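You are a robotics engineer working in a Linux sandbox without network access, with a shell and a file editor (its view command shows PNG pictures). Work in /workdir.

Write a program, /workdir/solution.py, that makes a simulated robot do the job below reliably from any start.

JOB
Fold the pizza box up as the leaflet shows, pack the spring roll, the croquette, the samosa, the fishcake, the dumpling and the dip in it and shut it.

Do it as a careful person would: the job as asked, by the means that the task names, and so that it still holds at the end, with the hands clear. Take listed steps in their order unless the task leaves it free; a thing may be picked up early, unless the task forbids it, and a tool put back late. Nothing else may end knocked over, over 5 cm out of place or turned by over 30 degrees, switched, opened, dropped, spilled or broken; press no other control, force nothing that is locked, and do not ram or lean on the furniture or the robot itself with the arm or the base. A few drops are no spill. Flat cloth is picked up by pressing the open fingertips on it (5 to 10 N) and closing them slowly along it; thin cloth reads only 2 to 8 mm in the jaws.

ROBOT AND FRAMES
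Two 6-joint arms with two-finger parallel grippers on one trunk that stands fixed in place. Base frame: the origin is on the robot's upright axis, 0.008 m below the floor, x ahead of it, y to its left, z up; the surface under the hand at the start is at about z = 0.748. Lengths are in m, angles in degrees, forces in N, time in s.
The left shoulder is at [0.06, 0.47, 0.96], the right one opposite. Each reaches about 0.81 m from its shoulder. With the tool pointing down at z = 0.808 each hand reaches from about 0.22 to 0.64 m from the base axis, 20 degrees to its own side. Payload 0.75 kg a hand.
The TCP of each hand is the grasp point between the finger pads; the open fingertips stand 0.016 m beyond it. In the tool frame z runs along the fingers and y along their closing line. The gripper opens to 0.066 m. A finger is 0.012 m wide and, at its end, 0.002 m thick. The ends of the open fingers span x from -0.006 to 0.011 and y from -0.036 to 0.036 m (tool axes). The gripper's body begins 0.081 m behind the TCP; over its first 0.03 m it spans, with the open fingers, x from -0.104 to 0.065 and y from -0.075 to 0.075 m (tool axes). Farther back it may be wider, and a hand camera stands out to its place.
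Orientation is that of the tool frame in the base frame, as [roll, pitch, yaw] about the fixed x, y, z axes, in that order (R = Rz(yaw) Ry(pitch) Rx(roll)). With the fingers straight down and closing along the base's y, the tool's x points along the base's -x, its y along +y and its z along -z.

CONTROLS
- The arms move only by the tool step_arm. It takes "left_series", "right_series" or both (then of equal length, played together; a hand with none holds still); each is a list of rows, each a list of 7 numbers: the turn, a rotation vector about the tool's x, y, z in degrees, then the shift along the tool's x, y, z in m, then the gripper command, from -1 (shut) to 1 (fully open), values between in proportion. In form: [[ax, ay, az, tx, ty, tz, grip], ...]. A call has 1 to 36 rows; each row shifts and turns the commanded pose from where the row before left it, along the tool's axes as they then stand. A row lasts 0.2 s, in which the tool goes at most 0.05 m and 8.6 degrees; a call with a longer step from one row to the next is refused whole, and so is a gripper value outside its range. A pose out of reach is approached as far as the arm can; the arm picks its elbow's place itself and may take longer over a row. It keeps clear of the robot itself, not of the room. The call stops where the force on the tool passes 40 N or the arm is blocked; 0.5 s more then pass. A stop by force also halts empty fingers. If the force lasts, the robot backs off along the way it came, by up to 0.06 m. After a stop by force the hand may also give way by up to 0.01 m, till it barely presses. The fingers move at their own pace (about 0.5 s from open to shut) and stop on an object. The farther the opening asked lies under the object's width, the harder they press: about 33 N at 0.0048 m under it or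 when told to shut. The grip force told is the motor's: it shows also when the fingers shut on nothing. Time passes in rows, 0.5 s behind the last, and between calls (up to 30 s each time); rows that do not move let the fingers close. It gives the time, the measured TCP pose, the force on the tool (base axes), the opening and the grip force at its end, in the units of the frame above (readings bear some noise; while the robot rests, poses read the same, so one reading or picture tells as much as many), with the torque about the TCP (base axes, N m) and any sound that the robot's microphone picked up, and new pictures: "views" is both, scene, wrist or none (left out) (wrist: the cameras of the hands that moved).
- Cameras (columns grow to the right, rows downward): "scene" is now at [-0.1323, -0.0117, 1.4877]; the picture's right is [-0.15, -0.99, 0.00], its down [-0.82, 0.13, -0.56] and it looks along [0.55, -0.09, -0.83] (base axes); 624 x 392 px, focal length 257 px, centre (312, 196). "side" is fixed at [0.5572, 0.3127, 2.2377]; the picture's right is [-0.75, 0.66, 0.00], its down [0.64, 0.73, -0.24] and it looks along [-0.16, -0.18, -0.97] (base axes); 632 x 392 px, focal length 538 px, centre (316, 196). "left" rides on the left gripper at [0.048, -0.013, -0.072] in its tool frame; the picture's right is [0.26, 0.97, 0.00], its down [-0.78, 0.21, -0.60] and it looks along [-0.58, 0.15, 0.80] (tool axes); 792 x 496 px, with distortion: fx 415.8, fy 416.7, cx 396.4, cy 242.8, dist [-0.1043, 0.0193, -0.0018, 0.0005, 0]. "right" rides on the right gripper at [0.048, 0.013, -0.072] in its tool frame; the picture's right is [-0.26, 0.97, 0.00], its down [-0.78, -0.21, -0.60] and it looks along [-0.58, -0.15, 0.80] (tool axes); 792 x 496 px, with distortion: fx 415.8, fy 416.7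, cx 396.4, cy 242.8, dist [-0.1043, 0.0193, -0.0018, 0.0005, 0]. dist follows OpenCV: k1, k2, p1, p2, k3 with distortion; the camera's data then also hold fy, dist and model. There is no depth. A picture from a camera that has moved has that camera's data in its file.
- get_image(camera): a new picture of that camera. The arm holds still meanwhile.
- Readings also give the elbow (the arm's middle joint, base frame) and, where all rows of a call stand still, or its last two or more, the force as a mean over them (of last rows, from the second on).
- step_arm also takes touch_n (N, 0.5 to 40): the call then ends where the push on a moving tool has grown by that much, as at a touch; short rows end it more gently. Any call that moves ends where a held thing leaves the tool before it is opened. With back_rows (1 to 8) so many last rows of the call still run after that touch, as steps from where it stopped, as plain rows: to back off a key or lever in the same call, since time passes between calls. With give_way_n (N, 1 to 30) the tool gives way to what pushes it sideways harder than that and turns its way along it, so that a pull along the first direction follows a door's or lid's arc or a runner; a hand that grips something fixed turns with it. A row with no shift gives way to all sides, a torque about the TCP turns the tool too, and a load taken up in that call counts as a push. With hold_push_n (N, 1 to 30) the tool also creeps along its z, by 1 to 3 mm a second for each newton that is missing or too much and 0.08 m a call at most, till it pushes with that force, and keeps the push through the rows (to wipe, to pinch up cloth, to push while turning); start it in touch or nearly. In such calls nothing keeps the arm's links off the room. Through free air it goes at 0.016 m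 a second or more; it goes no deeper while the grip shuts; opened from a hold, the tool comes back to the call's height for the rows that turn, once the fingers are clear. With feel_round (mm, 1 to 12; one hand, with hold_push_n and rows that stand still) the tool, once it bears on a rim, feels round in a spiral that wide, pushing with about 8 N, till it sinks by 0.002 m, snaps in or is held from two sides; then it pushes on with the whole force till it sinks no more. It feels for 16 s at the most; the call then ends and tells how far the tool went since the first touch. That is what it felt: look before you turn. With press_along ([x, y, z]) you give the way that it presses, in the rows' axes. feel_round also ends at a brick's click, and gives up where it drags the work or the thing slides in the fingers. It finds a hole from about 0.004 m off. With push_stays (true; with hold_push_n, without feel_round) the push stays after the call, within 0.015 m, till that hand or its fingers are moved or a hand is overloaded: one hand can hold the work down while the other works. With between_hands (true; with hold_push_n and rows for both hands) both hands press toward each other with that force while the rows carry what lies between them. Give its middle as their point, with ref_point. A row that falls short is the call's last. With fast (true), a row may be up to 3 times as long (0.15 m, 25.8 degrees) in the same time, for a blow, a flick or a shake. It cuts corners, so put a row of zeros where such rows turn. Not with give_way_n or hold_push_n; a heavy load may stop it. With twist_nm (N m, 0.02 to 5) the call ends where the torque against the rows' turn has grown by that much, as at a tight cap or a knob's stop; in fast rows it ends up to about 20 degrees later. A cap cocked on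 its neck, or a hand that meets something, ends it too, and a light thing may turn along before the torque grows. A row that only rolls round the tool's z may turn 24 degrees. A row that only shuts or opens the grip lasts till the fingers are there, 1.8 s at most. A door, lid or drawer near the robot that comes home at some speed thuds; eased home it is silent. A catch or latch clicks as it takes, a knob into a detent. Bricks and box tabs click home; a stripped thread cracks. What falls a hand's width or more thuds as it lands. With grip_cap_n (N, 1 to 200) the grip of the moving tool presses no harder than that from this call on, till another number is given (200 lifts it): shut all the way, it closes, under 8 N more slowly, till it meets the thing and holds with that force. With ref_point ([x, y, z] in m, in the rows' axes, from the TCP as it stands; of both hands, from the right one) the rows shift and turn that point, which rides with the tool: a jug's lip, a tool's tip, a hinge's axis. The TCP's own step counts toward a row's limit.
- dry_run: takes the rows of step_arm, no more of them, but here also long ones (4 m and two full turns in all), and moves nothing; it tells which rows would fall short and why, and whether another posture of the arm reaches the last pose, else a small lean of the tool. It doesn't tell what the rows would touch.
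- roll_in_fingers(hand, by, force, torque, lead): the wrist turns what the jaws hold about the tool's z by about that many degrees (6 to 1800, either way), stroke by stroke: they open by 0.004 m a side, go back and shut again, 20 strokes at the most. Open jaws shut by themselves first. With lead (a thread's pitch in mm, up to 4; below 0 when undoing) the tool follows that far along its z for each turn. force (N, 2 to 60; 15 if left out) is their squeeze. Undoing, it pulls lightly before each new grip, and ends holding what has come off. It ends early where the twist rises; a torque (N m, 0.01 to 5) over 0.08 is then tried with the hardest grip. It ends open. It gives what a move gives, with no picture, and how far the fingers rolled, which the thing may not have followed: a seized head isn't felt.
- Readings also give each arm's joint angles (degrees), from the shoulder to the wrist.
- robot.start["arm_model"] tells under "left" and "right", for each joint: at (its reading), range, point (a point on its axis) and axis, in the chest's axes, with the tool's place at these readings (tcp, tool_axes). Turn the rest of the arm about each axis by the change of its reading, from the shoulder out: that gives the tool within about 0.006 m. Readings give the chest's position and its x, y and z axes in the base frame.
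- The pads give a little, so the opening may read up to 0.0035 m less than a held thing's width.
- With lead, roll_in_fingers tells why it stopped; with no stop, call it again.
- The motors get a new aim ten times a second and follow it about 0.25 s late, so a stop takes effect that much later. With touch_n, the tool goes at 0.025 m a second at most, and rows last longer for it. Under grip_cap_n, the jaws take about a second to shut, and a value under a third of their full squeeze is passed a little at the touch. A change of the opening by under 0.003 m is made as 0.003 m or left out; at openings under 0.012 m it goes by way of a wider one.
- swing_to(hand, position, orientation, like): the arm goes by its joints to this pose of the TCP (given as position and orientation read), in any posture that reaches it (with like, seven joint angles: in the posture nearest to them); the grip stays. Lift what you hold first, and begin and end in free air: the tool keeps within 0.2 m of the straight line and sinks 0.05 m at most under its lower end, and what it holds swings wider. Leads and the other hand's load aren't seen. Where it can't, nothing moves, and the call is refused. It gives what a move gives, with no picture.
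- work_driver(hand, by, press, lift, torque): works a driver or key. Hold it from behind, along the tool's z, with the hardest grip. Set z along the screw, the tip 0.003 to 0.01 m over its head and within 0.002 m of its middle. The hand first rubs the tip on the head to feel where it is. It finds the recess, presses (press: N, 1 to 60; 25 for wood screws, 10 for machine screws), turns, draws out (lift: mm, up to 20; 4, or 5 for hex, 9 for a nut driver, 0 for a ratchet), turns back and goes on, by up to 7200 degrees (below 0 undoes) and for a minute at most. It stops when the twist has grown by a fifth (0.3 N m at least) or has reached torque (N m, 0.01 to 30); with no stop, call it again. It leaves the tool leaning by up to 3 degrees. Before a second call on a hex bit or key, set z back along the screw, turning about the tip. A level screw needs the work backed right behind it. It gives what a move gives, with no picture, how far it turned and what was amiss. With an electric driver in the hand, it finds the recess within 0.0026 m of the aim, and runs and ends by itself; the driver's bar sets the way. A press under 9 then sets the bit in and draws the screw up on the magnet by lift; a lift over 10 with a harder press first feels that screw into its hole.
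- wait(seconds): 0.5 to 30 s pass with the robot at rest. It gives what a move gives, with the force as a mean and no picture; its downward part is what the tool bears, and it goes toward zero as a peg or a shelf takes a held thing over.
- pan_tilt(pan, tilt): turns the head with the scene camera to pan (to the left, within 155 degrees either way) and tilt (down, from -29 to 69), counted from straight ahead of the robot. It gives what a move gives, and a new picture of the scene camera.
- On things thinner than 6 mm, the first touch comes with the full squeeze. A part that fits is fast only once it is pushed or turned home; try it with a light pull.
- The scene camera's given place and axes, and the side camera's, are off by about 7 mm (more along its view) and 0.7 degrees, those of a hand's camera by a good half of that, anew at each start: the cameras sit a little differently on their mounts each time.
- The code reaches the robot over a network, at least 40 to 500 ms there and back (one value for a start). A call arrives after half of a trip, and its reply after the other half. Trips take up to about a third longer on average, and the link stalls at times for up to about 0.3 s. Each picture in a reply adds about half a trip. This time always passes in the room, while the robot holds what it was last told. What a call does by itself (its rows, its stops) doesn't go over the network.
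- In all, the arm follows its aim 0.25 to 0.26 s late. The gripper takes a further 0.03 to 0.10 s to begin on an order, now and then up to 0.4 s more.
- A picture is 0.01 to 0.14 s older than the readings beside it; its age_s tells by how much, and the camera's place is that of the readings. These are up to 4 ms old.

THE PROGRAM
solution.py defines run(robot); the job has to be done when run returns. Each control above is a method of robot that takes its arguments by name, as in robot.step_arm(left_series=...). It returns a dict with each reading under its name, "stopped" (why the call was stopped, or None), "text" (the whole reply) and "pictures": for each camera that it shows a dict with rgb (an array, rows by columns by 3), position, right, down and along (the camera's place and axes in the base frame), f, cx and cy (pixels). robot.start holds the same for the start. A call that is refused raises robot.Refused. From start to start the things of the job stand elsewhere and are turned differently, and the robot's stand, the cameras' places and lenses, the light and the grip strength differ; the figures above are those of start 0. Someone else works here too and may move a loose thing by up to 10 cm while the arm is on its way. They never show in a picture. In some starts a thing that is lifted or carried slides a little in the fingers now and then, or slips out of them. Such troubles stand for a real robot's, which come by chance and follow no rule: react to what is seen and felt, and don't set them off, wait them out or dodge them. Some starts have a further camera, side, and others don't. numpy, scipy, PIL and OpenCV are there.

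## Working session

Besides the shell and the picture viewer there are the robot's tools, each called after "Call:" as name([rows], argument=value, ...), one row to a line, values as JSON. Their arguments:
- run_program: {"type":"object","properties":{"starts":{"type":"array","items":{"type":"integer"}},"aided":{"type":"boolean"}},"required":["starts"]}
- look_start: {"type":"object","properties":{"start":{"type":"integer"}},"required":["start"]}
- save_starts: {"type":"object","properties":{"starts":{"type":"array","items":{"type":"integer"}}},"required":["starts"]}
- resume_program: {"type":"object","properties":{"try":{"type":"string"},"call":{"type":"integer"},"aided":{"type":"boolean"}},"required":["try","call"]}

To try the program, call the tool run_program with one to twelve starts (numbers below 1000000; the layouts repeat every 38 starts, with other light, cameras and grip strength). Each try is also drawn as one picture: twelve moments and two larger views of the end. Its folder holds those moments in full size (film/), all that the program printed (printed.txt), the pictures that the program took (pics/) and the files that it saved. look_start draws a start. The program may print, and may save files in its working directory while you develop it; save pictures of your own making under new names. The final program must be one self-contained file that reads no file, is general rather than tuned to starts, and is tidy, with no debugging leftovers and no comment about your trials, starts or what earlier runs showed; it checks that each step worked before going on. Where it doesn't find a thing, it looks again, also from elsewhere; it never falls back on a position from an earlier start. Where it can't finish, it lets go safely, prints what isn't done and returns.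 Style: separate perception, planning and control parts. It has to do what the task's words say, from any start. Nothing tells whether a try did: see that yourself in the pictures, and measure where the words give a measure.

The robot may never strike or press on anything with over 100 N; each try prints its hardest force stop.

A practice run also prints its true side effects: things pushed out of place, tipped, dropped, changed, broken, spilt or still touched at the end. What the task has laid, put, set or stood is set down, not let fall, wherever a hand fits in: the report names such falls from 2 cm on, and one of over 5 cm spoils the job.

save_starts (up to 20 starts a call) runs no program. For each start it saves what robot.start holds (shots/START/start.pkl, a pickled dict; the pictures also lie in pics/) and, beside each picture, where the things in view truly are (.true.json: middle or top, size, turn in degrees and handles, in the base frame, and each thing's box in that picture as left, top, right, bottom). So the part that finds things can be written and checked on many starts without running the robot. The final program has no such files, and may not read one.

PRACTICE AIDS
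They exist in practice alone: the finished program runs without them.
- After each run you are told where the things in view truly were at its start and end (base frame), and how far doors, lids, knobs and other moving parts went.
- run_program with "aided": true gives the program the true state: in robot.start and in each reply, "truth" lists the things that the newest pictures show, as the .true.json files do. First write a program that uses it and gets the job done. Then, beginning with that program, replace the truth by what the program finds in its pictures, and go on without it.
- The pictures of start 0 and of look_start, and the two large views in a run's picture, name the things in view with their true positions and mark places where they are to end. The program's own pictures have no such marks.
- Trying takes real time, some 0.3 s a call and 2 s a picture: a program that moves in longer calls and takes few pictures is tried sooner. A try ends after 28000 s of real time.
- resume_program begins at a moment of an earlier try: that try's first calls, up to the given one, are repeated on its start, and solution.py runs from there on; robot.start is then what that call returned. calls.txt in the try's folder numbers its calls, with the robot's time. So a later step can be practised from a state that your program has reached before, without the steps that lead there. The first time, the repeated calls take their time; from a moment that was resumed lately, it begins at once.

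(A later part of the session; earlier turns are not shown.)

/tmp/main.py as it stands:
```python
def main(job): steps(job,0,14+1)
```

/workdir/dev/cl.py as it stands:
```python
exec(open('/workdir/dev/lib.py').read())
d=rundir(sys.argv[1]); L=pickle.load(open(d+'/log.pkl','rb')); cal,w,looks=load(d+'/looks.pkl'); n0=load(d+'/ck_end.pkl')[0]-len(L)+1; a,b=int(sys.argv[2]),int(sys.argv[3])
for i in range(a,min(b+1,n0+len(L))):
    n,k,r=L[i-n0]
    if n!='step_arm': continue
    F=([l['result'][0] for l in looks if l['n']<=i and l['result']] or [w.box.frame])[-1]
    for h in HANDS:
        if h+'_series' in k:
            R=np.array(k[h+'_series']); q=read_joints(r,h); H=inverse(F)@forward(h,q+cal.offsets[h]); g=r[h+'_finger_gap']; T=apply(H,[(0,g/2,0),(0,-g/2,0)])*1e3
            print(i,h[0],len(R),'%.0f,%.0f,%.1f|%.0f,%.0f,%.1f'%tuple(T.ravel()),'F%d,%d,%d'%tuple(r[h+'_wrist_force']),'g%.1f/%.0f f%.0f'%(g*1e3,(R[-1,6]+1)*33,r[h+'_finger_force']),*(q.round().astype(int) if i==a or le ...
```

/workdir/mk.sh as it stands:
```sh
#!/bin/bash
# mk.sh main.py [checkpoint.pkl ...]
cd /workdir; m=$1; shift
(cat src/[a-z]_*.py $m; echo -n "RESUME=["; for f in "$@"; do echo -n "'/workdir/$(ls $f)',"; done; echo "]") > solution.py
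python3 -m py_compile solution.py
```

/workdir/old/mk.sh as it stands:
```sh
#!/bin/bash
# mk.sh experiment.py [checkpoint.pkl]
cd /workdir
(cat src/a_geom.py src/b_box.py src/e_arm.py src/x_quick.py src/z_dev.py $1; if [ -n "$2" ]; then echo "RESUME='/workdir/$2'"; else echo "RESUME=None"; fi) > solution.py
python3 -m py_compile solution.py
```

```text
truly, at the start (base frame, m): pizza box middle [0.253, 0.247, 0.744], turned 2.0 degrees; spring roll middle [0.339, -0.047, 0.765], turned -157.0 degrees; pizza box inside top [0.253, 0.248, 0.746], turned 2.0 degrees; croquette middle [0.324, -0.124, 0.766], turned -166.0 degrees; samosa middle [0.41, -0.11, 0.763], turned -151.0 degrees; fishcake middle [0.345, -0.202, 0.762], turned -161.0 degrees; dumpling middle [0.43, -0.188, 0.766], turned -169.0 degrees; dip middle [0.415, -0.267, 0.768], turned -146.0 degrees; pizza box right front ear middle [0.384, 0.118, 0.744], turned to -0.0 degrees (shut 90.0, open 0.0); pizza box wall top middle [0.258, 0.086, 0.744], turned to -0.0 degrees (shut 90.0, open 0.0); pizza box inner wall middle [0.259, 0.057, 0.744], turned to 0.0 degrees (shut 90.0, open 0.0); pizza box front wall middle [0.257, 0.114, 0.744], turned to -0.0 degrees (shut 90.0, open 0.0); chopping board middle [0.378, -0.158, 0.748], turned -161.0 degrees; pizza box right side middle [0.38, 0.251, 0.744], turned to 0.0 degrees (shut 90.0, open 0.0); pizza box left front ear middle [0.13, 0.11, 0.744], turned to -0.0 degrees (shut 90.0, open 0.0); pizza box leaflet middle [0.626, 0.233, 0.875], turned -91.0 degrees
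truly, at the end (base frame, m): pizza box middle [0.363, 0.141, 0.744], turned 8.0 degrees; spring roll middle [0.306, 0.169, 0.758], turned 98.0 degrees; pizza box inside top [0.363, 0.143, 0.746], turned 8.0 degrees; croquette middle [0.407, 0.173, 0.759], turned -81.0 degrees; samosa middle [0.369, 0.196, 0.756], turned -80.0 degrees; fishcake middle [0.367, 0.135, 0.755], turned 176.0 degrees; dumpling middle [0.41, 0.098, 0.759], turned 168.0 degrees; dip middle [0.333, 0.084, 0.761], turned -140.0 degrees; pizza box back wall middle [0.348, 0.248, 0.77], turned to 88.1 degrees (shut 90.0, open 0.0); pizza box left back ear middle [0.276, 0.233, 0.77], turned to 90.1 degrees (shut 90.0, open 0.0); pizza box right back ear middle [0.421, 0.254, 0.77], turned to 90.1 degrees (shut 90.0, open 0.0); pizza box lid middle [0.362, 0.148, 0.793], turned to 92.9 degrees (shut 90.0, open 0.0); pizza box left lid wing middle [0.267, 0.132, 0.773], turned to 92.9 degrees (shut 90.0, open 0.0); pizza box left side middle [0.262, 0.127, 0.77], turned to 89.4 degrees (shut 90.0, open 0.0); chopping board middle [0.378, -0.159, 0.748], turned -161.0 degrees; pizza box right lid wing middle [0.458, 0.158, 0.773], turned to 92.2 degrees (shut 90.0, open 0.0)
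truly, parts that move: pizza box right front ear turns from 90 (shut) to 0 (open) degrees: -0 at the start, -11.8 to 157.2 on the way, 89.6 at the end; pizza box wall top turns from 90 (shut) to 0 (open) degrees: -0 at the start, -0.1 to 98.7 on the way, 90.1 at the end; pizza box inner wall turns from 90 (shut) to 0 (open) degrees: 0 at the start, 0 to 105.9 on the way, 89.1 at the end; pizza box front wall turns from 90 (shut) to 0 (open) degrees: -0 at the start, -1.3 to 91.3 on the way, 89.4 at the end; pizza box right side turns from 90 (shut) to 0 (open) degrees: 0 at the start, 0 to 140.8 on the way, 89.4 at the end; pizza box left front ear turns from 90 (shut) to 0 (open) degrees: -0 at the start, -5.8 to 158.1 on the way, 89.6 at the end; pizza box right back ear turns from 90 (shut) to 0 (open) degrees: 0 at the start, -10.5 to 157.1 on the way, 90.1 at the end; pizza box left side turns from 90 (shut) to 0 (open) degrees: -0 at the start, -0.1 to 138.4 on the way, 89.4 at the end

start 429: the program ran to its end; ended at 1942 s after 909 calls; force stops 0; side effects: none; picture: runs/103_start429/film.png
truly, at the start (base frame, m): pizza box middle [0.423, 0.169, 0.739], turned -16.0 degrees; spring roll middle [0.334, -0.267, 0.76], turned -78.0 degrees; pizza box inside top [0.423, 0.171, 0.741], turned -16.0 degrees; croquette middle [0.407, -0.297, 0.761], turned -87.0 degrees; samosa middle [0.41, -0.21, 0.758], turned -72.0 degrees; fishcake middle [0.487, -0.292, 0.757], turned -82.0 degrees; dumpling middle [0.491, -0.206, 0.761], turned -90.0 degrees; dip middle [0.565, -0.236, 0.763], turned -67.0 degrees; pizza box wall top middle [0.378, 0.014, 0.739], turned to -0.0 degrees (shut 90.0, open 0.0); pizza box inner wall middle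 [0.37, -0.013, 0.739], turned to 0.0 degrees (shut 90.0, open 0.0); pizza box front wall middle [0.386, 0.042, 0.739], turned to -0.0 degrees (shut 90.0, open 0.0); pizza box left front ear middle [0.264, 0.077, 0.739], turned to -0.0 degrees (shut 90.0, open 0.0); chopping board middle [0.451, -0.251, 0.743], turned -82.0 degrees; pizza box right front ear middle [0.508, 0.006, 0.739], turned to -0.0 degrees (shut 90.0, open 0.0); pizza box left side middle [0.301, 0.205, 0.739], turned to 0.0 degrees (shut 90.0, open 0.0); pizza box right side middle [0.545, 0.133, 0.739], turned to 0.0 degrees (shut 90.0, open 0.0)
truly, at the end (base frame, m): pizza box middle [0.353, 0.056, 0.739], turned -9.0 degrees; spring roll middle [0.308, 0.102, 0.753], turned -95.0 degrees; croquette middle [0.407, 0.061, 0.754], turned -103.0 degrees; samosa middle [0.368, 0.121, 0.751], turned -39.0 degrees; fishcake middle [0.341, 0.054, 0.75], turned -91.0 degrees; dip middle [0.307, 0.014, 0.756], turned -77.0 degrees; pizza box left back ear middle [0.297, 0.169, 0.765], turned to 90.5 degrees (shut 90.0, open 0.0); chopping board middle [0.451, -0.251, 0.743], turned -83.0 degrees; pizza box back wall middle [0.37, 0.162, 0.765], turned to 87.6 degrees (shut 90.0, open 0.0); pizza box right back ear middle [0.441, 0.146, 0.765], turned to 90.5 degrees (shut 90.0, open 0.0)
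truly, parts that move: pizza box wall top turns from 90 (shut) to 0 (open) degrees: -0 at the start, -0.1 to 98.7 on the way, 89.7 at the end; pizza box inner wall turns from 90 (shut) to 0 (open) degrees: 0 at the start, 0 to 105.4 on the way, 89.5 at the end; pizza box front wall turns from 90 (shut) to 0 (open) degrees: -0 at the start, -3 to 91.3 on the way, 89.4 at the end; pizza box left front ear turns from 90 (shut) to 0 (open) degrees: -0 at the start, -2.9 to 157 on the way, 89.6 at the end; pizza box right front ear turns from 90 (shut) to 0 (open) degrees: -0 at the start, -12.7 to 156.1 on the way, 89.6 at the end; pizza box left side turns from 90 (shut) to 0 (open) degrees: 0 at the start, -0.1 to 136.5 on the way, 89.5 at the end; pizza box right side turns from 90 (shut) to 0 (open) degrees: 0 at the start, 0 to 141.2 on the way, 89.5 at the end; pizza box left back ear turns from 90 (shut) to 0 (open) degrees: 0 at the start, -2.5 to 156.6 on the way, 90.5 at the end
Trying to fold the sides up: a pose is out of the left arm's reach

start 430: the program ran to its end; ended at 2320 s after 1059 calls; force stops 0; side effects: none; picture: runs/103_start430/film.png
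truly, at the start (base frame, m): pizza box middle [0.414, 0.244, 0.737], turned 1.0 degrees; spring roll middle [0.326, -0.129, 0.757], turned -81.0 degrees; pizza box inside top [0.414, 0.246, 0.738], turned 1.0 degrees; croquette middle [0.397, -0.163, 0.758], turned -90.0 degrees; samosa middle [0.404, -0.077, 0.756], turned -75.0 degrees; fishcake middle [0.477, -0.161, 0.754], turned -85.0 degrees; dumpling middle [0.485, -0.076, 0.758], turned -93.0 degrees; dip middle [0.558, -0.109, 0.761], turned -70.0 degrees; pizza box left front ear middle [0.29, 0.108, 0.737], turned to -0.0 degrees (shut 90.0, open 0.0); pizza box front wall middle [0.417, 0.112, 0.737], turned to -0.0 degrees (shut 90.0, open 0.0); pizza box wall top middle [0.418, 0.083, 0.737], turned to -0.0 degrees (shut 90.0, open 0.0); pizza box inner wall middle [0.419, 0.054, 0.737], turned to 0.0 degrees (shut 90.0, open 0.0); pizza box left side middle [0.287, 0.241, 0.737], turned to 0.0 degrees (shut 90.0, open 0.0); chopping board middle [0.443, -0.119, 0.74], turned -85.0 degrees; pizza box right front ear middle [0.544, 0.115, 0.737], turned to -0.0 degrees (shut 90.0, open 0.0); pizza box right side middle [0.541, 0.247, 0.737], turned to 0.0 degrees (shut 90.0, open 0.0)
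truly, at the end (base frame, m): pizza box middle [0.37, 0.156, 0.737], turned 8.0 degrees; spring roll middle [0.314, 0.187, 0.75], turned -83.0 degrees; pizza box inside top [0.369, 0.157, 0.738], turned 8.0 degrees; croquette middle [0.417, 0.184, 0.751], turned -83.0 degrees; samosa middle [0.366, 0.216, 0.749], turned 7.0 degrees; fishcake middle [0.367, 0.148, 0.747], turned -17.0 degrees; dumpling middle [0.41, 0.124, 0.751], turned -116.0 degrees; dip middle [0.341, 0.103, 0.754], turned -63.0 degrees; pizza box back wall middle [0.356, 0.263, 0.763], turned to 87.6 degrees (shut 90.0, open 0.0); pizza box left back ear middle [0.284, 0.249, 0.763], turned to 89.5 degrees (shut 90.0, open 0.0); pizza box right back ear middle [0.429, 0.268, 0.763], turned to 89.4 degrees (shut 90.0, open 0.0); pizza box lid middle [0.369, 0.163, 0.787], turned to 92.7 degrees (shut 90.0, open 0.0); pizza box left lid wing middle [0.274, 0.147, 0.767], turned to 92.6 degrees (shut 90.0, open 0.0); pizza box left side middle [0.269, 0.142, 0.763], turned to 89.8 degrees (shut 90.0, open 0.0); pizza box right lid wing middle [0.464, 0.172, 0.767], turned to 93.0 degrees (shut 90.0, open 0.0); pizza box right side middle [0.471, 0.169, 0.763], turned to 89.3 degrees (shut 90.0, open 0.0)
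truly, parts that move: pizza box left front ear turns from 90 (shut) to 0 (open) degrees: -0 at the start, -5.8 to 158.1 on the way, 89.6 at the end; pizza box front wall turns from 90 (shut) to 0 (open) degrees: -0 at the start, -15.7 to 91.3 on the way, 89.4 at the end; pizza box wall top turns from 90 (shut) to 0 (open) degrees: -0 at the start, -0 to 98.3 on the way, 89.6 at the end; pizza box inner wall turns from 90 (shut) to 0 (open) degrees: 0 at the start, 0 to 108.6 on the way, 89.6 at the end; pizza box left side turns from 90 (shut) to 0 (open) degrees: 0 at the start, -0.1 to 138.2 on the way, 89.8 at the end; pizza box right front ear turns from 90 (shut) to 0 (open) degrees: -0 at the start, -14.4 to 157.7 on the way, 89.6 at the end; pizza box right side turns from 90 (shut) to 0 (open) degrees: 0 at the start, -0.1 to 141.5 on the way, 89.3 at the end; pizza box back wall turns from 90 (shut) to 0 (open) degrees: -0 at the start, -0.4 to 90.6 on the way, 87.6 at the end

start 431: the program ran to its end; ended at 2126 s after 1049 calls; force stops 1, the hardest at 40 N; side effects: none; picture: runs/103_start431/film.png
truly, at the start (base frame, m): pizza box middle [0.402, 0.259, 0.742], turned 5.0 degrees; spring roll middle [0.521, -0.172, 0.762], turned 77.0 degrees; pizza box inside top [0.402, 0.261, 0.744], turned 5.0 degrees; croquette middle [0.468, -0.114, 0.763], turned 68.0 degrees; samosa middle [0.429, -0.192, 0.761], turned 83.0 degrees; fishcake middle [0.392, -0.086, 0.76], turned 73.0 degrees; dumpling middle [0.354, -0.164, 0.764], turned 65.0 degrees; dip middle [0.298, -0.105, 0.766], turned 88.0 degrees; chopping board middle [0.408, -0.138, 0.746], turned 73.0 degrees; pizza box left front ear middle [0.287, 0.116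, 0.742], turned to -0.0 degrees (shut 90.0, open 0.0); pizza box front wall middle [0.413, 0.127, 0.742], turned to -0.0 degrees (shut 90.0, open 0.0); pizza box wall top middle [0.416, 0.098, 0.742], turned to -0.0 degrees (shut 90.0, open 0.0); pizza box inner wall middle [0.418, 0.07, 0.742], turned to 0.0 degrees (shut 90.0, open 0.0); pizza box left side middle [0.275, 0.248, 0.742], turned to 0.0 degrees (shut 90.0, open 0.0); pizza box right front ear middle [0.54, 0.138, 0.742], turned to -0.0 degrees (shut 90.0, open 0.0); pizza box left back ear middle [0.264, 0.379, 0.742], turned to 0.0 degrees (shut 90.0, open 0.0)
truly, at the end (base frame, m): pizza box middle [0.371, 0.138, 0.742], turned 7.0 degrees; spring roll middle [0.313, 0.161, 0.755], turned 97.0 degrees; pizza box inside top [0.371, 0.14, 0.744], turned 7.0 degrees; croquette middle [0.421, 0.167, 0.756], turned 98.0 degrees; samosa middle [0.37, 0.195, 0.754], turned 4.0 degrees; fishcake middle [0.372, 0.132, 0.753], turned 139.0 degrees; dumpling middle [0.416, 0.103, 0.757], turned 42.0 degrees; dip middle [0.339, 0.083, 0.759], turned 66.0 degrees; pizza box back wall middle [0.357, 0.245, 0.768], turned to 88.2 degrees (shut 90.0, open 0.0); pizza box left back ear middle [0.286, 0.232, 0.767], turned to 89.6 degrees (shut 90.0, open 0.0); pizza box right back ear middle [0.43, 0.25, 0.768], turned to 89.6 degrees (shut 90.0, open 0.0); pizza box lid middle [0.37, 0.145, 0.79], turned to 93.6 degrees (shut 90.0, open 0.0); pizza box left lid wing middle [0.275, 0.13, 0.769], turned to 93.2 degrees (shut 90.0, open 0.0); pizza box left side middle [0.27, 0.125, 0.768], turned to 90.5 degrees (shut 90.0, open 0.0); pizza box right lid wing middle [0.466, 0.154, 0.769], turned to 92.6 degrees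 (shut 90.0, open 0.0); pizza box right side middle [0.472, 0.151, 0.768], turned to 89.5 degrees (shut 90.0, open 0.0)
truly, parts that move: pizza box left front ear turns from 90 (shut) to 0 (open) degrees: -0 at the start, -6.2 to 158.4 on the way, 89.6 at the end; pizza box front wall turns from 90 (shut) to 0 (open) degrees: -0 at the start, -3.5 to 91.2 on the way, 89.4 at the end; pizza box wall top turns from 90 (shut) to 0 (open) degrees: -0 at the start, -0.1 to 98.2 on the way, 89.6 at the end; pizza box inner wall turns from 90 (shut) to 0 (open) degrees: 0 at the start, 0 to 106.8 on the way, 89.6 at the end; pizza box left side turns from 90 (shut) to 0 (open) degrees: 0 at the start, -0.1 to 138.4 on the way, 90.5 at the end; pizza box right front ear turns from 90 (shut) to 0 (open) degrees: -0 at the start, -10.8 to 158.1 on the way, 89.6 at the end; pizza box left back ear turns from 90 (shut) to 0 (open) degrees: 0 at the start, -6.1 to 157 on the way, 89.6 at the end; pizza box right side turns from 90 (shut) to 0 (open) degrees: 0 at the start, 0 to 140.4 on the way, 89.5 at the end
Trying to fold the sides up: the left arm was stopped in row 6 (left hand): the force on the tool passed its limit at 40 N (the readings are from after the stop); the commanded pose is now the measured one

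start 432: the program ran to its end; ended at 1864 s after 918 calls; force stops 0; side effects: croquette was let fall 5 cm into its place; picture: runs/103_start432/film.png
truly, at the start (base frame, m): pizza box middle [0.403, 0.176, 0.746], turned 7.0 degrees; spring roll middle [0.311, -0.16, 0.767], turned -90.0 degrees; pizza box inside top [0.403, 0.178, 0.748], turned 7.0 degrees; croquette middle [0.376, -0.205, 0.768], turned -99.0 degrees; samosa middle [0.397, -0.121, 0.765], turned -84.0 degrees; fishcake middle [0.456, -0.216, 0.764], turned -94.0 degrees; dumpling middle [0.477, -0.132, 0.768], turned -102.0 degrees; dip middle [0.544, -0.177, 0.77], turned -79.0 degrees; pizza box left side middle [0.277, 0.162, 0.746], turned to 0.0 degrees (shut 90.0, open 0.0); pizza box left front ear middle [0.292, 0.03, 0.746], turned to -0.0 degrees (shut 90.0, open 0.0); pizza box front wall middle [0.418, 0.045, 0.746], turned to -0.0 degrees (shut 90.0, open 0.0); chopping board middle [0.429, -0.169, 0.75], turned -94.0 degrees; pizza box wall top middle [0.421, 0.016, 0.746], turned to -0.0 degrees (shut 90.0, open 0.0); pizza box inner wall middle [0.425, -0.012, 0.746], turned to 0.0 degrees (shut 90.0, open 0.0); pizza box left back ear middle [0.262, 0.293, 0.746], turned to 0.0 degrees (shut 90.0, open 0.0); pizza box back wall middle [0.388, 0.308, 0.746], turned to -0.0 degrees (shut 90.0, open 0.0)
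truly, at the end (base frame, m): pizza box middle [0.351, 0.066, 0.746], turned -9.0 degrees; spring roll middle [0.308, 0.108, 0.76], turned -94.0 degrees; pizza box inside top [0.351, 0.067, 0.748], turned -9.0 degrees; croquette middle [0.402, -0.15, 0.768], turned -154.0 degrees; samosa middle [0.394, -0.113, 0.765], turned -93.0 degrees; fishcake middle [0.456, -0.216, 0.764], turned -94.0 degrees; dumpling middle [0.477, -0.132, 0.768], turned -102.0 degrees; dip middle [0.544, -0.177, 0.77], turned -79.0 degrees; pizza box lid flap middle [0.397, 0.363, 0.919], turned to 75.7 degrees (shut 90.0, open 0.0); pizza box left lid wing middle [0.289, 0.297, 0.855], turned to 91.8 degrees (shut 90.0, open 0.0); pizza box lid middle [0.386, 0.292, 0.837], turned to 4.3 degrees (shut 90.0, open 0.0); pizza box right lid wing middle [0.48, 0.268, 0.855], turned to 91.4 degrees (shut 90.0, open 0.0); pizza box left back ear middle [0.295, 0.178, 0.772], turned to 92.2 degrees (shut 90.0, open 0.0); pizza box back wall middle [0.371, 0.192, 0.761], turned to 33.7 degrees (shut 90.0, open 0.0); pizza box right back ear middle [0.439, 0.155, 0.772], turned to 93.0 degrees (shut 90.0, open 0.0); chopping board middle [0.429, -0.169, 0.75], turned -94.0 degrees
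truly, parts that move: pizza box left side turns from 90 (shut) to 0 (open) degrees: 0 at the start, -0.1 to 137 on the way, 90.5 at the end; pizza box left front ear turns from 90 (shut) to 0 (open) degrees: -0 at the start, -3.2 to 158.5 on the way, 89.6 at the end; pizza box front wall turns from 90 (shut) to 0 (open) degrees: -0 at the start, -2.6 to 91.3 on the way, 89.4 at the end; pizza box wall top turns from 90 (shut) to 0 (open) degrees: -0 at the start, -0.1 to 98.6 on the way, 89.7 at the end; pizza box inner wall turns from 90 (shut) to 0 (open) degrees: 0 at the start, 0 to 108.7 on the way, 89.5 at the end; pizza box left back ear turns from 90 (shut) to 0 (open) degrees: 0 at the start, -3.8 to 158 on the way, 92.2 at the end; pizza box back wall turns from 90 (shut) to 0 (open) degrees: -0 at the start, -0.6 to 89.6 on the way, 33.7 at the end; pizza box right side turns from 90 (shut) to 0 (open) degrees: 0 at the start, -0.1 to 140.4 on the way, 89.2 at the end
Trying to fold the ears in: a pose is out of the left arm's reach
Trying to pack the croquette: no hand can take the croquette to the box
Trying to pack the croquette: no hand can take the croquette to the box
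Trying to pack the croquette: no hand can take the croquette to the box
Trying to pack the croquette: no hand can take the croquette to the box
Trying to pack the croquette: no hand can take the croquette to the box
Trying to pack the croquette: no hand can take the croquette to the box
Trying to pack the croquette: no hand can take the croquette to the box
Trying to pack the croquette: no hand can take the croquette to the box
Trying to pack the croquette: no hand can take the croquette to the box

start 434: the program ran to its end; ended at 1714 s after 900 calls; force stops 0; side effects: none; picture: runs/103_start434/film.png
truly, at the start (base frame, m): pizza box middle [0.314, 0.058, 0.738], turned 9.0 degrees; spring roll middle [0.47, -0.423, 0.758], turned 18.0 degrees; pizza box inside top [0.314, 0.06, 0.739], turned 9.0 degrees; croquette middle [0.493, -0.348, 0.759], turned 9.0 degrees; samosa middle [0.406, -0.354, 0.756], turned 24.0 degrees; fishcake middle [0.479, -0.269, 0.755], turned 14.0 degrees; dumpling middle [0.393, -0.274, 0.759], turned 6.0 degrees; dip middle [0.415, -0.197, 0.762], turned 29.0 degrees; pizza box front wall middle [0.335, -0.073, 0.738], turned to -0.0 degrees (shut 90.0, open 0.0); pizza box wall top middle [0.339, -0.101, 0.738], turned to -0.0 degrees (shut 90.0, open 0.0); pizza box left side middle [0.188, 0.038, 0.738], turned to 0.0 degrees (shut 90.0, open 0.0); pizza box left front ear middle [0.209, -0.093, 0.738], turned to -0.0 degrees (shut 90.0, open 0.0); pizza box inner wall middle [0.344, -0.129, 0.738], turned to 0.0 degrees (shut 90.0, open 0.0); pizza box right side middle [0.44, 0.078, 0.738], turned to 0.0 degrees (shut 90.0, open 0.0); pizza box right front ear middle [0.46, -0.053, 0.738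], turned to -0.0 degrees (shut 90.0, open 0.0); pizza box back wall middle [0.294, 0.189, 0.738], turned to -0.0 degrees (shut 90.0, open 0.0)
truly, at the end (base frame, m): pizza box middle [0.341, 0.075, 0.738], turned -1.0 degrees; spring roll middle [0.285, 0.109, 0.751], turned 94.0 degrees; pizza box inside top [0.341, 0.076, 0.739], turned -1.0 degrees; croquette middle [0.393, 0.097, 0.752], turned -90.0 degrees; samosa middle [0.347, 0.142, 0.749], turned -43.0 degrees; fishcake middle [0.336, 0.07, 0.748], turned 14.0 degrees; dumpling middle [0.376, 0.023, 0.752], turned 6.0 degrees; dip middle [0.301, 0.03, 0.755], turned 30.0 degrees; chopping board middle [0.442, -0.309, 0.741], turned 14.0 degrees; pizza box back wall middle [0.342, 0.182, 0.763], turned to 88.9 degrees (shut 90.0, open 0.0); pizza box right back ear middle [0.415, 0.177, 0.763], turned to 90.6 degrees (shut 90.0, open 0.0); pizza box lid middle [0.341, 0.081, 0.786], turned to 92.6 degrees (shut 90.0, open 0.0)
truly, parts that move: pizza box front wall turns from 90 (shut) to 0 (open) degrees: -0 at the start, -3.1 to 91.3 on the way, 89.4 at the end; pizza box wall top turns from 90 (shut) to 0 (open) degrees: -0 at the start, -0.1 to 97.1 on the way, 89.2 at the end; pizza box left side turns from 90 (shut) to 0 (open) degrees: 0 at the start, -0.1 to 138.1 on the way, 89.8 at the end; pizza box left front ear turns from 90 (shut) to 0 (open) degrees: -0 at the start, -5.4 to 159.2 on the way, 89.6 at the end; pizza box inner wall turns from 90 (shut) to 0 (open) degrees: 0 at the start, 0 to 108.7 on the way, 90 at the end; pizza box right side turns from 90 (shut) to 0 (open) degrees: 0 at the start, -0.1 to 140.1 on the way, 89.4 at the end; pizza box right front ear turns from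 90 (shut) to 0 (open) degrees: -0 at the start, -8.7 to 157.8 on the way, 89.6 at the end; pizza box back wall turns from 90 (shut) to 0 (open) degrees: -0 at the start, -2.2 to 90.6 on the way, 88.9 at the end

start 435: the program ran to its end; ended at 1703 s after 871 calls; force stops 0; side effects: none; picture: runs/103_start435/film.png
truly, at the start (base frame, m): pizza box middle [0.384, 0.163, 0.744], turned -4.0 degrees; spring roll middle [0.343, -0.303, 0.764], turned -52.0 degrees; pizza box inside top [0.384, 0.165, 0.745], turned -4.0 degrees; croquette middle [0.422, -0.298, 0.765], turned -61.0 degrees; samosa middle [0.386, -0.219, 0.762], turned -46.0 degrees; fishcake middle [0.491, -0.257, 0.761], turned -56.0 degrees; dumpling middle [0.456, -0.179, 0.765], turned -64.0 degrees; dip middle [0.536, -0.172, 0.768], turned -41.0 degrees; pizza box front wall middle [0.374, 0.031, 0.744], turned to -0.0 degrees (shut 90.0, open 0.0); pizza box wall top middle [0.372, 0.003, 0.744], turned to -0.0 degrees (shut 90.0, open 0.0); pizza box left front ear middle [0.247, 0.041, 0.744], turned to -0.0 degrees (shut 90.0, open 0.0); pizza box inner wall middle [0.369, -0.026, 0.744], turned to 0.0 degrees (shut 90.0, open 0.0); pizza box left side middle [0.257, 0.173, 0.744], turned to 0.0 degrees (shut 90.0, open 0.0); pizza box right front ear middle [0.5, 0.021, 0.744], turned to -0.0 degrees (shut 90.0, open 0.0); pizza box right side middle [0.511, 0.153, 0.744], turned to 0.0 degrees (shut 90.0, open 0.0); pizza box back wall middle [0.394, 0.295, 0.744], turned to -0.0 degrees (shut 90.0, open 0.0)
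truly, at the end (base frame, m): pizza box middle [0.339, 0.077, 0.744], turned -1.0 degrees; spring roll middle [0.288, 0.11, 0.757], turned 93.0 degrees; croquette middle [0.391, 0.098, 0.758], turned -93.0 degrees; samosa middle [0.343, 0.137, 0.755], turned -27.0 degrees; fishcake middle [0.33, 0.077, 0.754], turned -55.0 degrees; dumpling middle [0.376, 0.024, 0.758], turned -65.0 degrees; dip middle [0.302, 0.036, 0.761], turned -42.0 degrees; pizza box back wall middle [0.341, 0.185, 0.769], turned to 87.9 degrees (shut 90.0, open 0.0); pizza box left back ear middle [0.268, 0.18, 0.769], turned to 92.8 degrees (shut 90.0, open 0.0); chopping board middle [0.441, -0.237, 0.747], turned -56.0 degrees; pizza box right back ear middle [0.414, 0.178, 0.769], turned to 92.8 degrees (shut 90.0, open 0.0); pizza box lid middle [0.34, 0.084, 0.795], turned to 91.8 degrees (shut 90.0, open 0.0); pizza box left lid wing middle [0.244, 0.082, 0.775], turned to 93.0 degrees (shut 90.0, open 0.0)
truly, parts that move: pizza box front wall turns from 90 (shut) to 0 (open) degrees: -0 at the start, -1.1 to 91.4 on the way, 89.4 at the end; pizza box wall top turns from 90 (shut) to 0 (open) degrees: -0 at the start, -0.1 to 97.2 on the way, 89.4 at the end; pizza box left front ear turns from 90 (shut) to 0 (open) degrees: -0 at the start, -5.2 to 158.6 on the way, 89.6 at the end; pizza box inner wall turns from 90 (shut) to 0 (open) degrees: 0 at the start, 0 to 108.3 on the way, 89.8 at the end; pizza box left side turns from 90 (shut) to 0 (open) degrees: 0 at the start, -0.1 to 138 on the way, 89.7 at the end; pizza box right front ear turns from 90 (shut) to 0 (open) degrees: -0 at the start, -12.3 to 156.6 on the way, 89.6 at the end; pizza box right side turns from 90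 (shut) to 0 (open) degrees: 0 at the start, -0.1 to 141.8 on the way, 89.6 at the end; pizza box back wall turns from 90 (shut) to 0 (open) degrees: -0 at the start, -3.5 to 90.6 on the way, 87.9 at the end

start 436: the program ran to its end; ended at 2246 s after 1039 calls; force stops 0; side effects: none; picture: runs/103_start436/film.png
truly, at the start (base frame, m): pizza box middle [0.387, 0.289, 0.741], turned 5.0 degrees; spring roll middle [0.544, -0.065, 0.761], turned 99.0 degrees; pizza box inside top [0.387, 0.291, 0.742], turned 5.0 degrees; croquette middle [0.473, -0.032, 0.762], turned 90.0 degrees; samosa middle [0.467, -0.119, 0.759], turned 105.0 degrees; fishcake middle [0.393, -0.034, 0.758], turned 95.0 degrees; dumpling middle [0.386, -0.12, 0.762], turned 87.0 degrees; dip middle [0.312, -0.087, 0.765], turned 110.0 degrees; pizza box left front ear middle [0.272, 0.147, 0.741], turned to -0.0 degrees (shut 90.0, open 0.0); pizza box front wall middle [0.398, 0.157, 0.741], turned to -0.0 degrees (shut 90.0, open 0.0); pizza box wall top middle [0.401, 0.129, 0.741], turned to -0.0 degrees (shut 90.0, open 0.0); pizza box inner wall middle [0.403, 0.1, 0.741], turned to 0.0 degrees (shut 90.0, open 0.0); pizza box left side middle [0.26, 0.279, 0.741], turned to 0.0 degrees (shut 90.0, open 0.0); pizza box right front ear middle [0.525, 0.168, 0.741], turned to -0.0 degrees (shut 90.0, open 0.0); chopping board middle [0.427, -0.076, 0.744], turned 95.0 degrees; pizza box right side middle [0.514, 0.3, 0.741], turned to 0.0 degrees (shut 90.0, open 0.0)
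truly, at the end (base frame, m): pizza box middle [0.377, 0.148, 0.741], turned 0.0 degrees; spring roll middle [0.323, 0.187, 0.754], turned -90.0 degrees; pizza box inside top [0.377, 0.15, 0.742], turned 0.0 degrees; croquette middle [0.431, 0.172, 0.755], turned 90.0 degrees; samosa middle [0.385, 0.205, 0.752], turned 180.0 degrees; fishcake middle [0.378, 0.145, 0.751], turned 126.0 degrees; dumpling middle [0.411, 0.101, 0.755], turned 55.0 degrees; dip middle [0.338, 0.103, 0.758], turned 111.0 degrees; pizza box back wall middle [0.378, 0.256, 0.766], turned to 88.6 degrees (shut 90.0, open 0.0); pizza box right back ear middle [0.451, 0.251, 0.766], turned to 90.8 degrees (shut 90.0, open 0.0); pizza box lid middle [0.377, 0.155, 0.788], turned to 93.2 degrees (shut 90.0, open 0.0); pizza box left lid wing middle [0.281, 0.153, 0.768], turned to 92.8 degrees (shut 90.0, open 0.0); pizza box left side middle [0.276, 0.149, 0.766], turned to 90.2 degrees (shut 90.0, open 0.0); pizza box right lid wing middle [0.473, 0.151, 0.768], turned to 92.6 degrees (shut 90.0, open 0.0); pizza box right side middle [0.479, 0.148, 0.766], turned to 89.5 degrees (shut 90.0, open 0.0)
truly, parts that move: pizza box left front ear turns from 90 (shut) to 0 (open) degrees: -0 at the start, -4 to 158.6 on the way, 89.6 at the end; pizza box front wall turns from 90 (shut) to 0 (open) degrees: -0 at the start, -4.3 to 91.3 on the way, 89.4 at the end; pizza box wall top turns from 90 (shut) to 0 (open) degrees: -0 at the start, -0.1 to 98.2 on the way, 89.4 at the end; pizza box inner wall turns from 90 (shut) to 0 (open) degrees: 0 at the start, 0 to 108.9 on the way, 89.8 at the end; pizza box left side turns from 90 (shut) to 0 (open) degrees: 0 at the start, -0.1 to 137.3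 on the way, 90.2 at the end; pizza box right front ear turns from 90 (shut) to 0 (open) degrees: -0 at the start, -11.2 to 159.6 on the way, 89.6 at the end; pizza box right side turns from 90 (shut) to 0 (open) degrees: 0 at the start, 0 to 140.6 on the way, 89.5 at the end; pizza box back wall turns from 90 (shut) to 0 (open) degrees: -0 at the start, -1.2 to 90.6 on the way, 88.6 at the end

start 438: the program ran to its end; ended at 2231 s after 1147 calls; force stops 0; side effects: none; picture: runs/103_start438/film.png
truly, at the start (base frame, m): pizza box middle [0.358, 0.299, 0.741], turned -13.0 degrees; spring roll middle [0.331, -0.034, 0.761], turned -137.0 degrees; pizza box inside top [0.358, 0.3, 0.742], turned -13.0 degrees; croquette middle [0.343, -0.112, 0.762], turned -146.0 degrees; samosa middle [0.419, -0.068, 0.76], turned -131.0 degrees; fishcake middle [0.39, -0.177, 0.758], turned -141.0 degrees; dumpling middle [0.465, -0.134, 0.762], turned -149.0 degrees; dip middle [0.479, -0.214, 0.765], turned -126.0 degrees; chopping board middle [0.406, -0.125, 0.744], turned -141.0 degrees; pizza box wall top middle [0.323, 0.141, 0.741], turned to -0.0 degrees (shut 90.0, open 0.0); pizza box front wall middle [0.329, 0.17, 0.741], turned to -0.0 degrees (shut 90.0, open 0.0); pizza box inner wall middle [0.317, 0.114, 0.741], turned to 0.0 degrees (shut 90.0, open 0.0); pizza box right front ear middle [0.453, 0.142, 0.741], turned to -0.0 degrees (shut 90.0, open 0.0); pizza box left front ear middle [0.205, 0.197, 0.741], turned to -0.0 degrees (shut 90.0, open 0.0); pizza box right side middle [0.482, 0.271, 0.741], turned to 0.0 degrees (shut 90.0, open 0.0); pizza box left side middle [0.234, 0.326, 0.741], turned to 0.0 degrees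 (shut 90.0, open 0.0)
truly, at the end (base frame, m): pizza box middle [0.333, 0.189, 0.741], turned -8.0 degrees; spring roll middle [0.288, 0.225, 0.754], turned -98.0 degrees; pizza box inside top [0.333, 0.191, 0.742], turned -8.0 degrees; croquette middle [0.388, 0.198, 0.755], turned -98.0 degrees; samosa middle [0.337, 0.239, 0.753], turned 113.0 degrees; fishcake middle [0.33, 0.185, 0.751], turned -118.0 degrees; dumpling middle [0.366, 0.135, 0.755], turned -157.0 degrees; dip middle [0.288, 0.145, 0.758], turned -134.0 degrees; pizza box left back ear middle [0.275, 0.302, 0.766], turned to 89.5 degrees (shut 90.0, open 0.0); pizza box back wall middle [0.348, 0.295, 0.767], turned to 87.5 degrees (shut 90.0, open 0.0); pizza box right back ear middle [0.42, 0.281, 0.767], turned to 89.4 degrees (shut 90.0, open 0.0); pizza box lid middle [0.334, 0.196, 0.791], turned to 92.7 degrees (shut 90.0, open 0.0); pizza box left lid wing middle [0.238, 0.206, 0.771], turned to 92.6 degrees (shut 90.0, open 0.0); pizza box left side middle [0.233, 0.203, 0.767], turned to 90.1 degrees (shut 90.0, open 0.0); pizza box right lid wing middle [0.428, 0.179, 0.771], turned to 93.0 degrees (shut 90.0, open 0.0); pizza box right side middle [0.434, 0.175, 0.767], turned to 89.6 degrees (shut 90.0, open 0.0)
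truly, parts that move: pizza box wall top turns from 90 (shut) to 0 (open) degrees: -0 at the start, -0.1 to 98.5 on the way, 87.7 at the end; pizza box front wall turns from 90 (shut) to 0 (open) degrees: -0 at the start, -4.8 to 91.3 on the way, 89.4 at the end; pizza box inner wall turns from 90 (shut) to 0 (open) degrees: 0 at the start, 0 to 109.5 on the way, 91.5 at the end; pizza box right front ear turns from 90 (shut) to 0 (open) degrees: -0 at the start, -13.5 to 157.6 on the way, 89.6 at the end; pizza box left front ear turns from 90 (shut) to 0 (open) degrees: -0 at the start, -6.3 to 158.2 on the way, 89.6 at the end; pizza box right side turns from 90 (shut) to 0 (open) degrees: 0 at the start, -0.1 to 141.5 on the way, 89.6 at the end; pizza box left side turns from 90 (shut) to 0 (open) degrees: 0 at the start, -0.1 to 138.4 on the way, 90.1 at the end; pizza box back wall turns from 90 (shut) to 0 (open) degrees: -0 at the start, -0.8 to 90.6 on the way, 87.5 at the end
```

```bash
cd /workdir && a=$(grep "CK 8" runs/103_start432/out.txt | sed -E 's/\[([0-9]+)\].*/\1/'); awk -F'[][]' -v a=$a '$2>=a && $2<=a+70' runs/103_start432/out.txt | cut -c1-200 | head -24; python3 dev/cl.py 103_432 $((a+1)) $((a+28)); ls runs/103_start432 | awk -v a=$a -F'[c_]' '$2>=a && $2<a+50' | tr '\n' ' '; grep -n "def fsnap" -A4 src/z_dev.py
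```

```text
[773] look 53 box 350 71 y-8.3
[773] CK 8 t=1672 real=2137
[773] stage croquette right tilt 29 merit 0.26 377 -199 753 -> 404 83 746
[777] foods 3 cro74:?
[779] pick lag 1 1 3
[785] NOTE right hand out of reach, approached as far as the arm can row 7 (row 7: joint 6 at its end (1 is at the shoulder); short by 0.008 m and 7.0 degrees)
[786] NOTE right hand out of reach, approached as far as the arm can row 1 (row 1: joint 6 at its end (1 is at the shoulder); short by 0.01 m and 6.0 degrees)
[787] NOTE right hand out of reach, approached as far as the arm can row 1 (row 1: joint 6 at its end (1 is at the shoulder); short by 0.009 m and 6.0 degrees)
[788] NOTE right hand out of reach, approached as far as the arm can row 1 (row 1: joint 6 at its end (1 is at the shoulder); short by 0.012 m and 8.0 degrees)
[789] NOTE right hand out of reach, approached as far as the arm can row 1 (row 1: joint 6 at its end (1 is at the shoulder); short by 0.011 m and 7.0 degrees)
[790] NOTE right hand out of reach, approached as far as the arm can row 1 (row 1: joint 6 at its end (1 is at the shoulder); short by 0.011 m and 7.0 degrees)
[791] NOTE right hand out of reach, approached as far as the arm can row 1 (row 1: joint 6 at its end (1 is at the shoulder); short by 0.013 m and 8.0 degrees)
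[792] NOTE right hand out of reach, approached as far as the arm can row 1 (row 1: joint 6 at its end (1 is at the shoulder); short by 0.012 m and 8.0 degrees)
[793] NOTE right hand out of reach, approached as far as the arm can row 1 (row 1: joint 6 at its end (1 is at the shoulder); short by 0.012 m and 7.0 degrees)
[794] NOTE right hand out of reach, approached as far as the arm can row 1 (row 1: joint 6 at its end (1 is at the shoulder); short by 0.013 m and 8.0 degrees)
[795] NOTE right hand out of reach, approached as far as the arm can row 1 (row 1: joint 6 at its end (1 is at the shoulder); short by 0.013 m and 8.0 degrees)
[796] NOTE right hand out of reach, approached as far as the arm can row 1 (row 1: joint 6 at its end (1 is at the shoulder); short by 0.012 m and 8.0 degrees)
[797] NOTE right hand out of reach, approached as far as the arm can row 1 (row 1: joint 6 at its end (1 is at the shoulder); short by 0.012 m and 7.0 degrees)
[798] NOTE right hand out of reach, approached as far as the arm can row 1 (row 1: joint 6 at its end (1 is at the shoulder); short by 0.013 m and 8.0 degrees)
[799] NOTE right hand out of reach, approached as far as the arm can row 1 (row 1: joint 6 at its end (1 is at the shoulder); short by 0.013 m and 8.0 degrees)
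[800] NOTE right hand out of reach, approached as far as the arm can row 1 (row 1: joint 6 at its end (1 is at the shoulder); short by 0.012 m and 8.0 degrees)
[801] NOTE right hand out of reach, approached as far as the arm can row 1 (row 1: joint 6 at its end (1 is at the shoulder); short by 0.013 m and 8.0 degrees)
[802] NOTE right hand out of reach, approached as far as the arm can row 1 (row 1: joint 6 at its end (1 is at the shoulder); short by 0.013 m and 8.0 degrees)
[803] NOTE right hand out of reach, approached as far as the arm can row 1 (row 1: joint 6 at its end (1 is at the shoulder); short by 0.013 m and 8.0 degrees)
774 r 33 115,-218,94.5|51,-212,109.5 F-5,-6,1 g66.1/66 f0 45 52 51 -9 107 146 
775 r 1 117,-217,66.0|53,-211,80.6 F0,1,2 g66.1/66 f0 
778 r 3 97,-253,45.7|50,-247,57.1 F7,6,-2 g48.7/47 f0 
779 r 5 85,-268,12.8|41,-263,23.5 F2,2,0 g45.9/47 f0 
780 r 1 85,-268,12.6|42,-263,23.2 F-3,-3,10 g45.1/47 f0 
781 r 1 85,-268,13.0|42,-263,23.6 F-1,0,6 g45.1/47 f0 
782 r 4 79,-267,13.1|51,-264,19.6 F3,4,5 g28.6/0 f3 
783 r 4 79,-267,13.1|51,-264,19.6 F3,4,5 g28.6/0 f4 
784 r 5 76,-269,68.9|49,-266,75.7 F0,0,-2 g28.8/0 f4 
785 r 33 70,-218,70.3|49,-200,77.7 F-3,-3,0 g28.8/0 f5 
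786 r 28 70,-218,70.7|49,-200,78.3 F-5,-4,1 g28.8/0 f4 
787 r 28 71,-217,70.1|51,-199,77.7 F1,0,0 g28.8/0 f4 
788 r 27 72,-218,70.2|51,-199,78.1 F0,0,0 g28.8/0 f4 
789 r 27 72,-218,70.2|51,-199,78.1 F0,0,0 g28.8/0 f4 
790 r 27 73,-217,68.7|53,-198,76.6 F3,3,0 g28.8/0 f4 
791 r 26 74,-217,68.5|53,-198,76.7 F3,4,0 g28.8/0 f4 
792 r 26 74,-217,68.5|53,-198,76.7 F4,3,0 g28.8/0 f4 
793 r 26 74,-217,66.6|54,-198,74.9 F3,2,0 g28.8/0 f4 
794 r 25 74,-218,65.8|54,-198,74.3 F5,4,-1 g28.8/0 f4 
795 r 25 74,-218,65.8|54,-198,74.3 F5,4,-1 g28.8/0 f4 
796 r 25 75,-218,64.7|55,-199,73.3 F5,4,0 g28.8/0 f4 
797 r 25 75,-218,64.0|55,-198,72.8 F6,5,-2 g28.8/0 f4 
798 r 24 75,-218,63.6|55,-199,72.5 F5,5,-1 g28.8/0 f4 
799 r 24 75,-218,63.6|55,-199,72.6 F5,5,-1 g28.8/0 f4 
800 r 24 75,-218,61.7|55,-198,70.8 F6,5,-1 g28.8/0 f4 
801 r 23 76,-218,62.0|57,-198,71.3 F4,3,-2 g28.8/0 f4 
c0773_scene.jpg c0777_right.jpg 66:def fsnap(arm,name):
67-    if 'truth' not in LOG.start or taped(): return
68-    LOG.get_image(camera=arm.side); t=LOG.T.get(name); dbg('  ',name,*([mm(t['centre']),'y%g t%g'%(t['yaw'],t['tilt']),'in hand',mm(apply(inverse(arm.hand),t['centre']))] if t else []),'g%.1f f%.1f'%(arm.gap*1e3,arm.rig.reply[arm.side+'_finger_force']))
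69-LOOKS=[]; FLOOKS=[]
70-def _foods(r,views,names,middle,reach,height,solids=()):
```

```bash
cd /workdir; ls; wc -l src/*; cat st.sh final.sh; ls tries 2>/dev/null | tail -15
```

```text
__pycache__
calls.py
dev
final.sh
fr.sh
mk.sh
mont.py
old
out.sh
ov.sh
pics
runs
seg.sh
shots
solution.py
src
st.sh
start0
summ.py
   168 src/a_geom.py
   256 src/b_model.py
   543 src/c_see.py
   540 src/d_plan.py
   102 src/d_zfood.py
   234 src/e_arm.py
   238 src/f_bench.py
   227 src/g_fold.py
    72 src/h_lid.py
   121 src/i_food.py
   106 src/j_shut.py
    36 src/y_run.py
   113 src/z_dev.py
  2756 total
#!/bin/bash
# st.sh first last [run_start ...]
cd /workdir; a=$1; echo "def main(job): steps(job,$1,$2+1)" > /tmp/main.py; shift; shift; cks=""
for r in "$@"; do d=runs/${r%_*}_start${r#*_}; cks="$cks $d/ck_$((a-1)).pkl"; echo -n "$d "; grep "CK $((a-1)) " $d/out.txt; done
./mk.sh /tmp/main.py $cks
#!/bin/bash
cd /workdir; cat src/[a-y]_*.py | grep -v "#DBG" > ${1:-solution.py}; python3 -m py_compile ${1:-solution.py}
python3 - ${1:-solution.py} <<'P'
import ast,re,sys
s=open(sys.argv[1]).read(); t=ast.parse(s); names=set()
for n in ast.walk(t):
    if isinstance(n,(ast.FunctionDef,ast.ClassDef)): names.add(n.name)
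    elif isinstance(n,ast.Name) and isinstance(n.ctx,ast.Store): names.add(n.id)
    elif isinstance(n,ast.alias): names.add(n.asname or n.name)
    elif isinstance(n,ast.arg): names.add(n.arg)
    elif isinstance(n,ast.Attribute) and isinstance(n.ctx,ast.Store): names.add(n.attr)
print('unused:',[n for n in sorted(names) if len(re.findall(r'\b%s\b'%n,s))<2])
for f in ast.walk(t):
    if isinstance(f,ast.FunctionDef):
        st={n.id for n in ast.walk(f) if isinstance(n,ast.Name) and isinstance(n.ctx,ast.Store)}|{a.arg for a in f.args.args}; ld={n.id for n in ast.walk(f) if isinstance(n,ast.Name) and isinstance(n.ctx,ast.Load)}
        if st-ld-{'_','self'}: print('unused local',f.name,st-ld-{'_','self'})
print(len(s.splitlines()),'lines; longest',max(map(len,s.splitlines())),'; debris',re.findall(r'dbg|snap\(|SCORES|truth|pickle|open\(',s))
P
```

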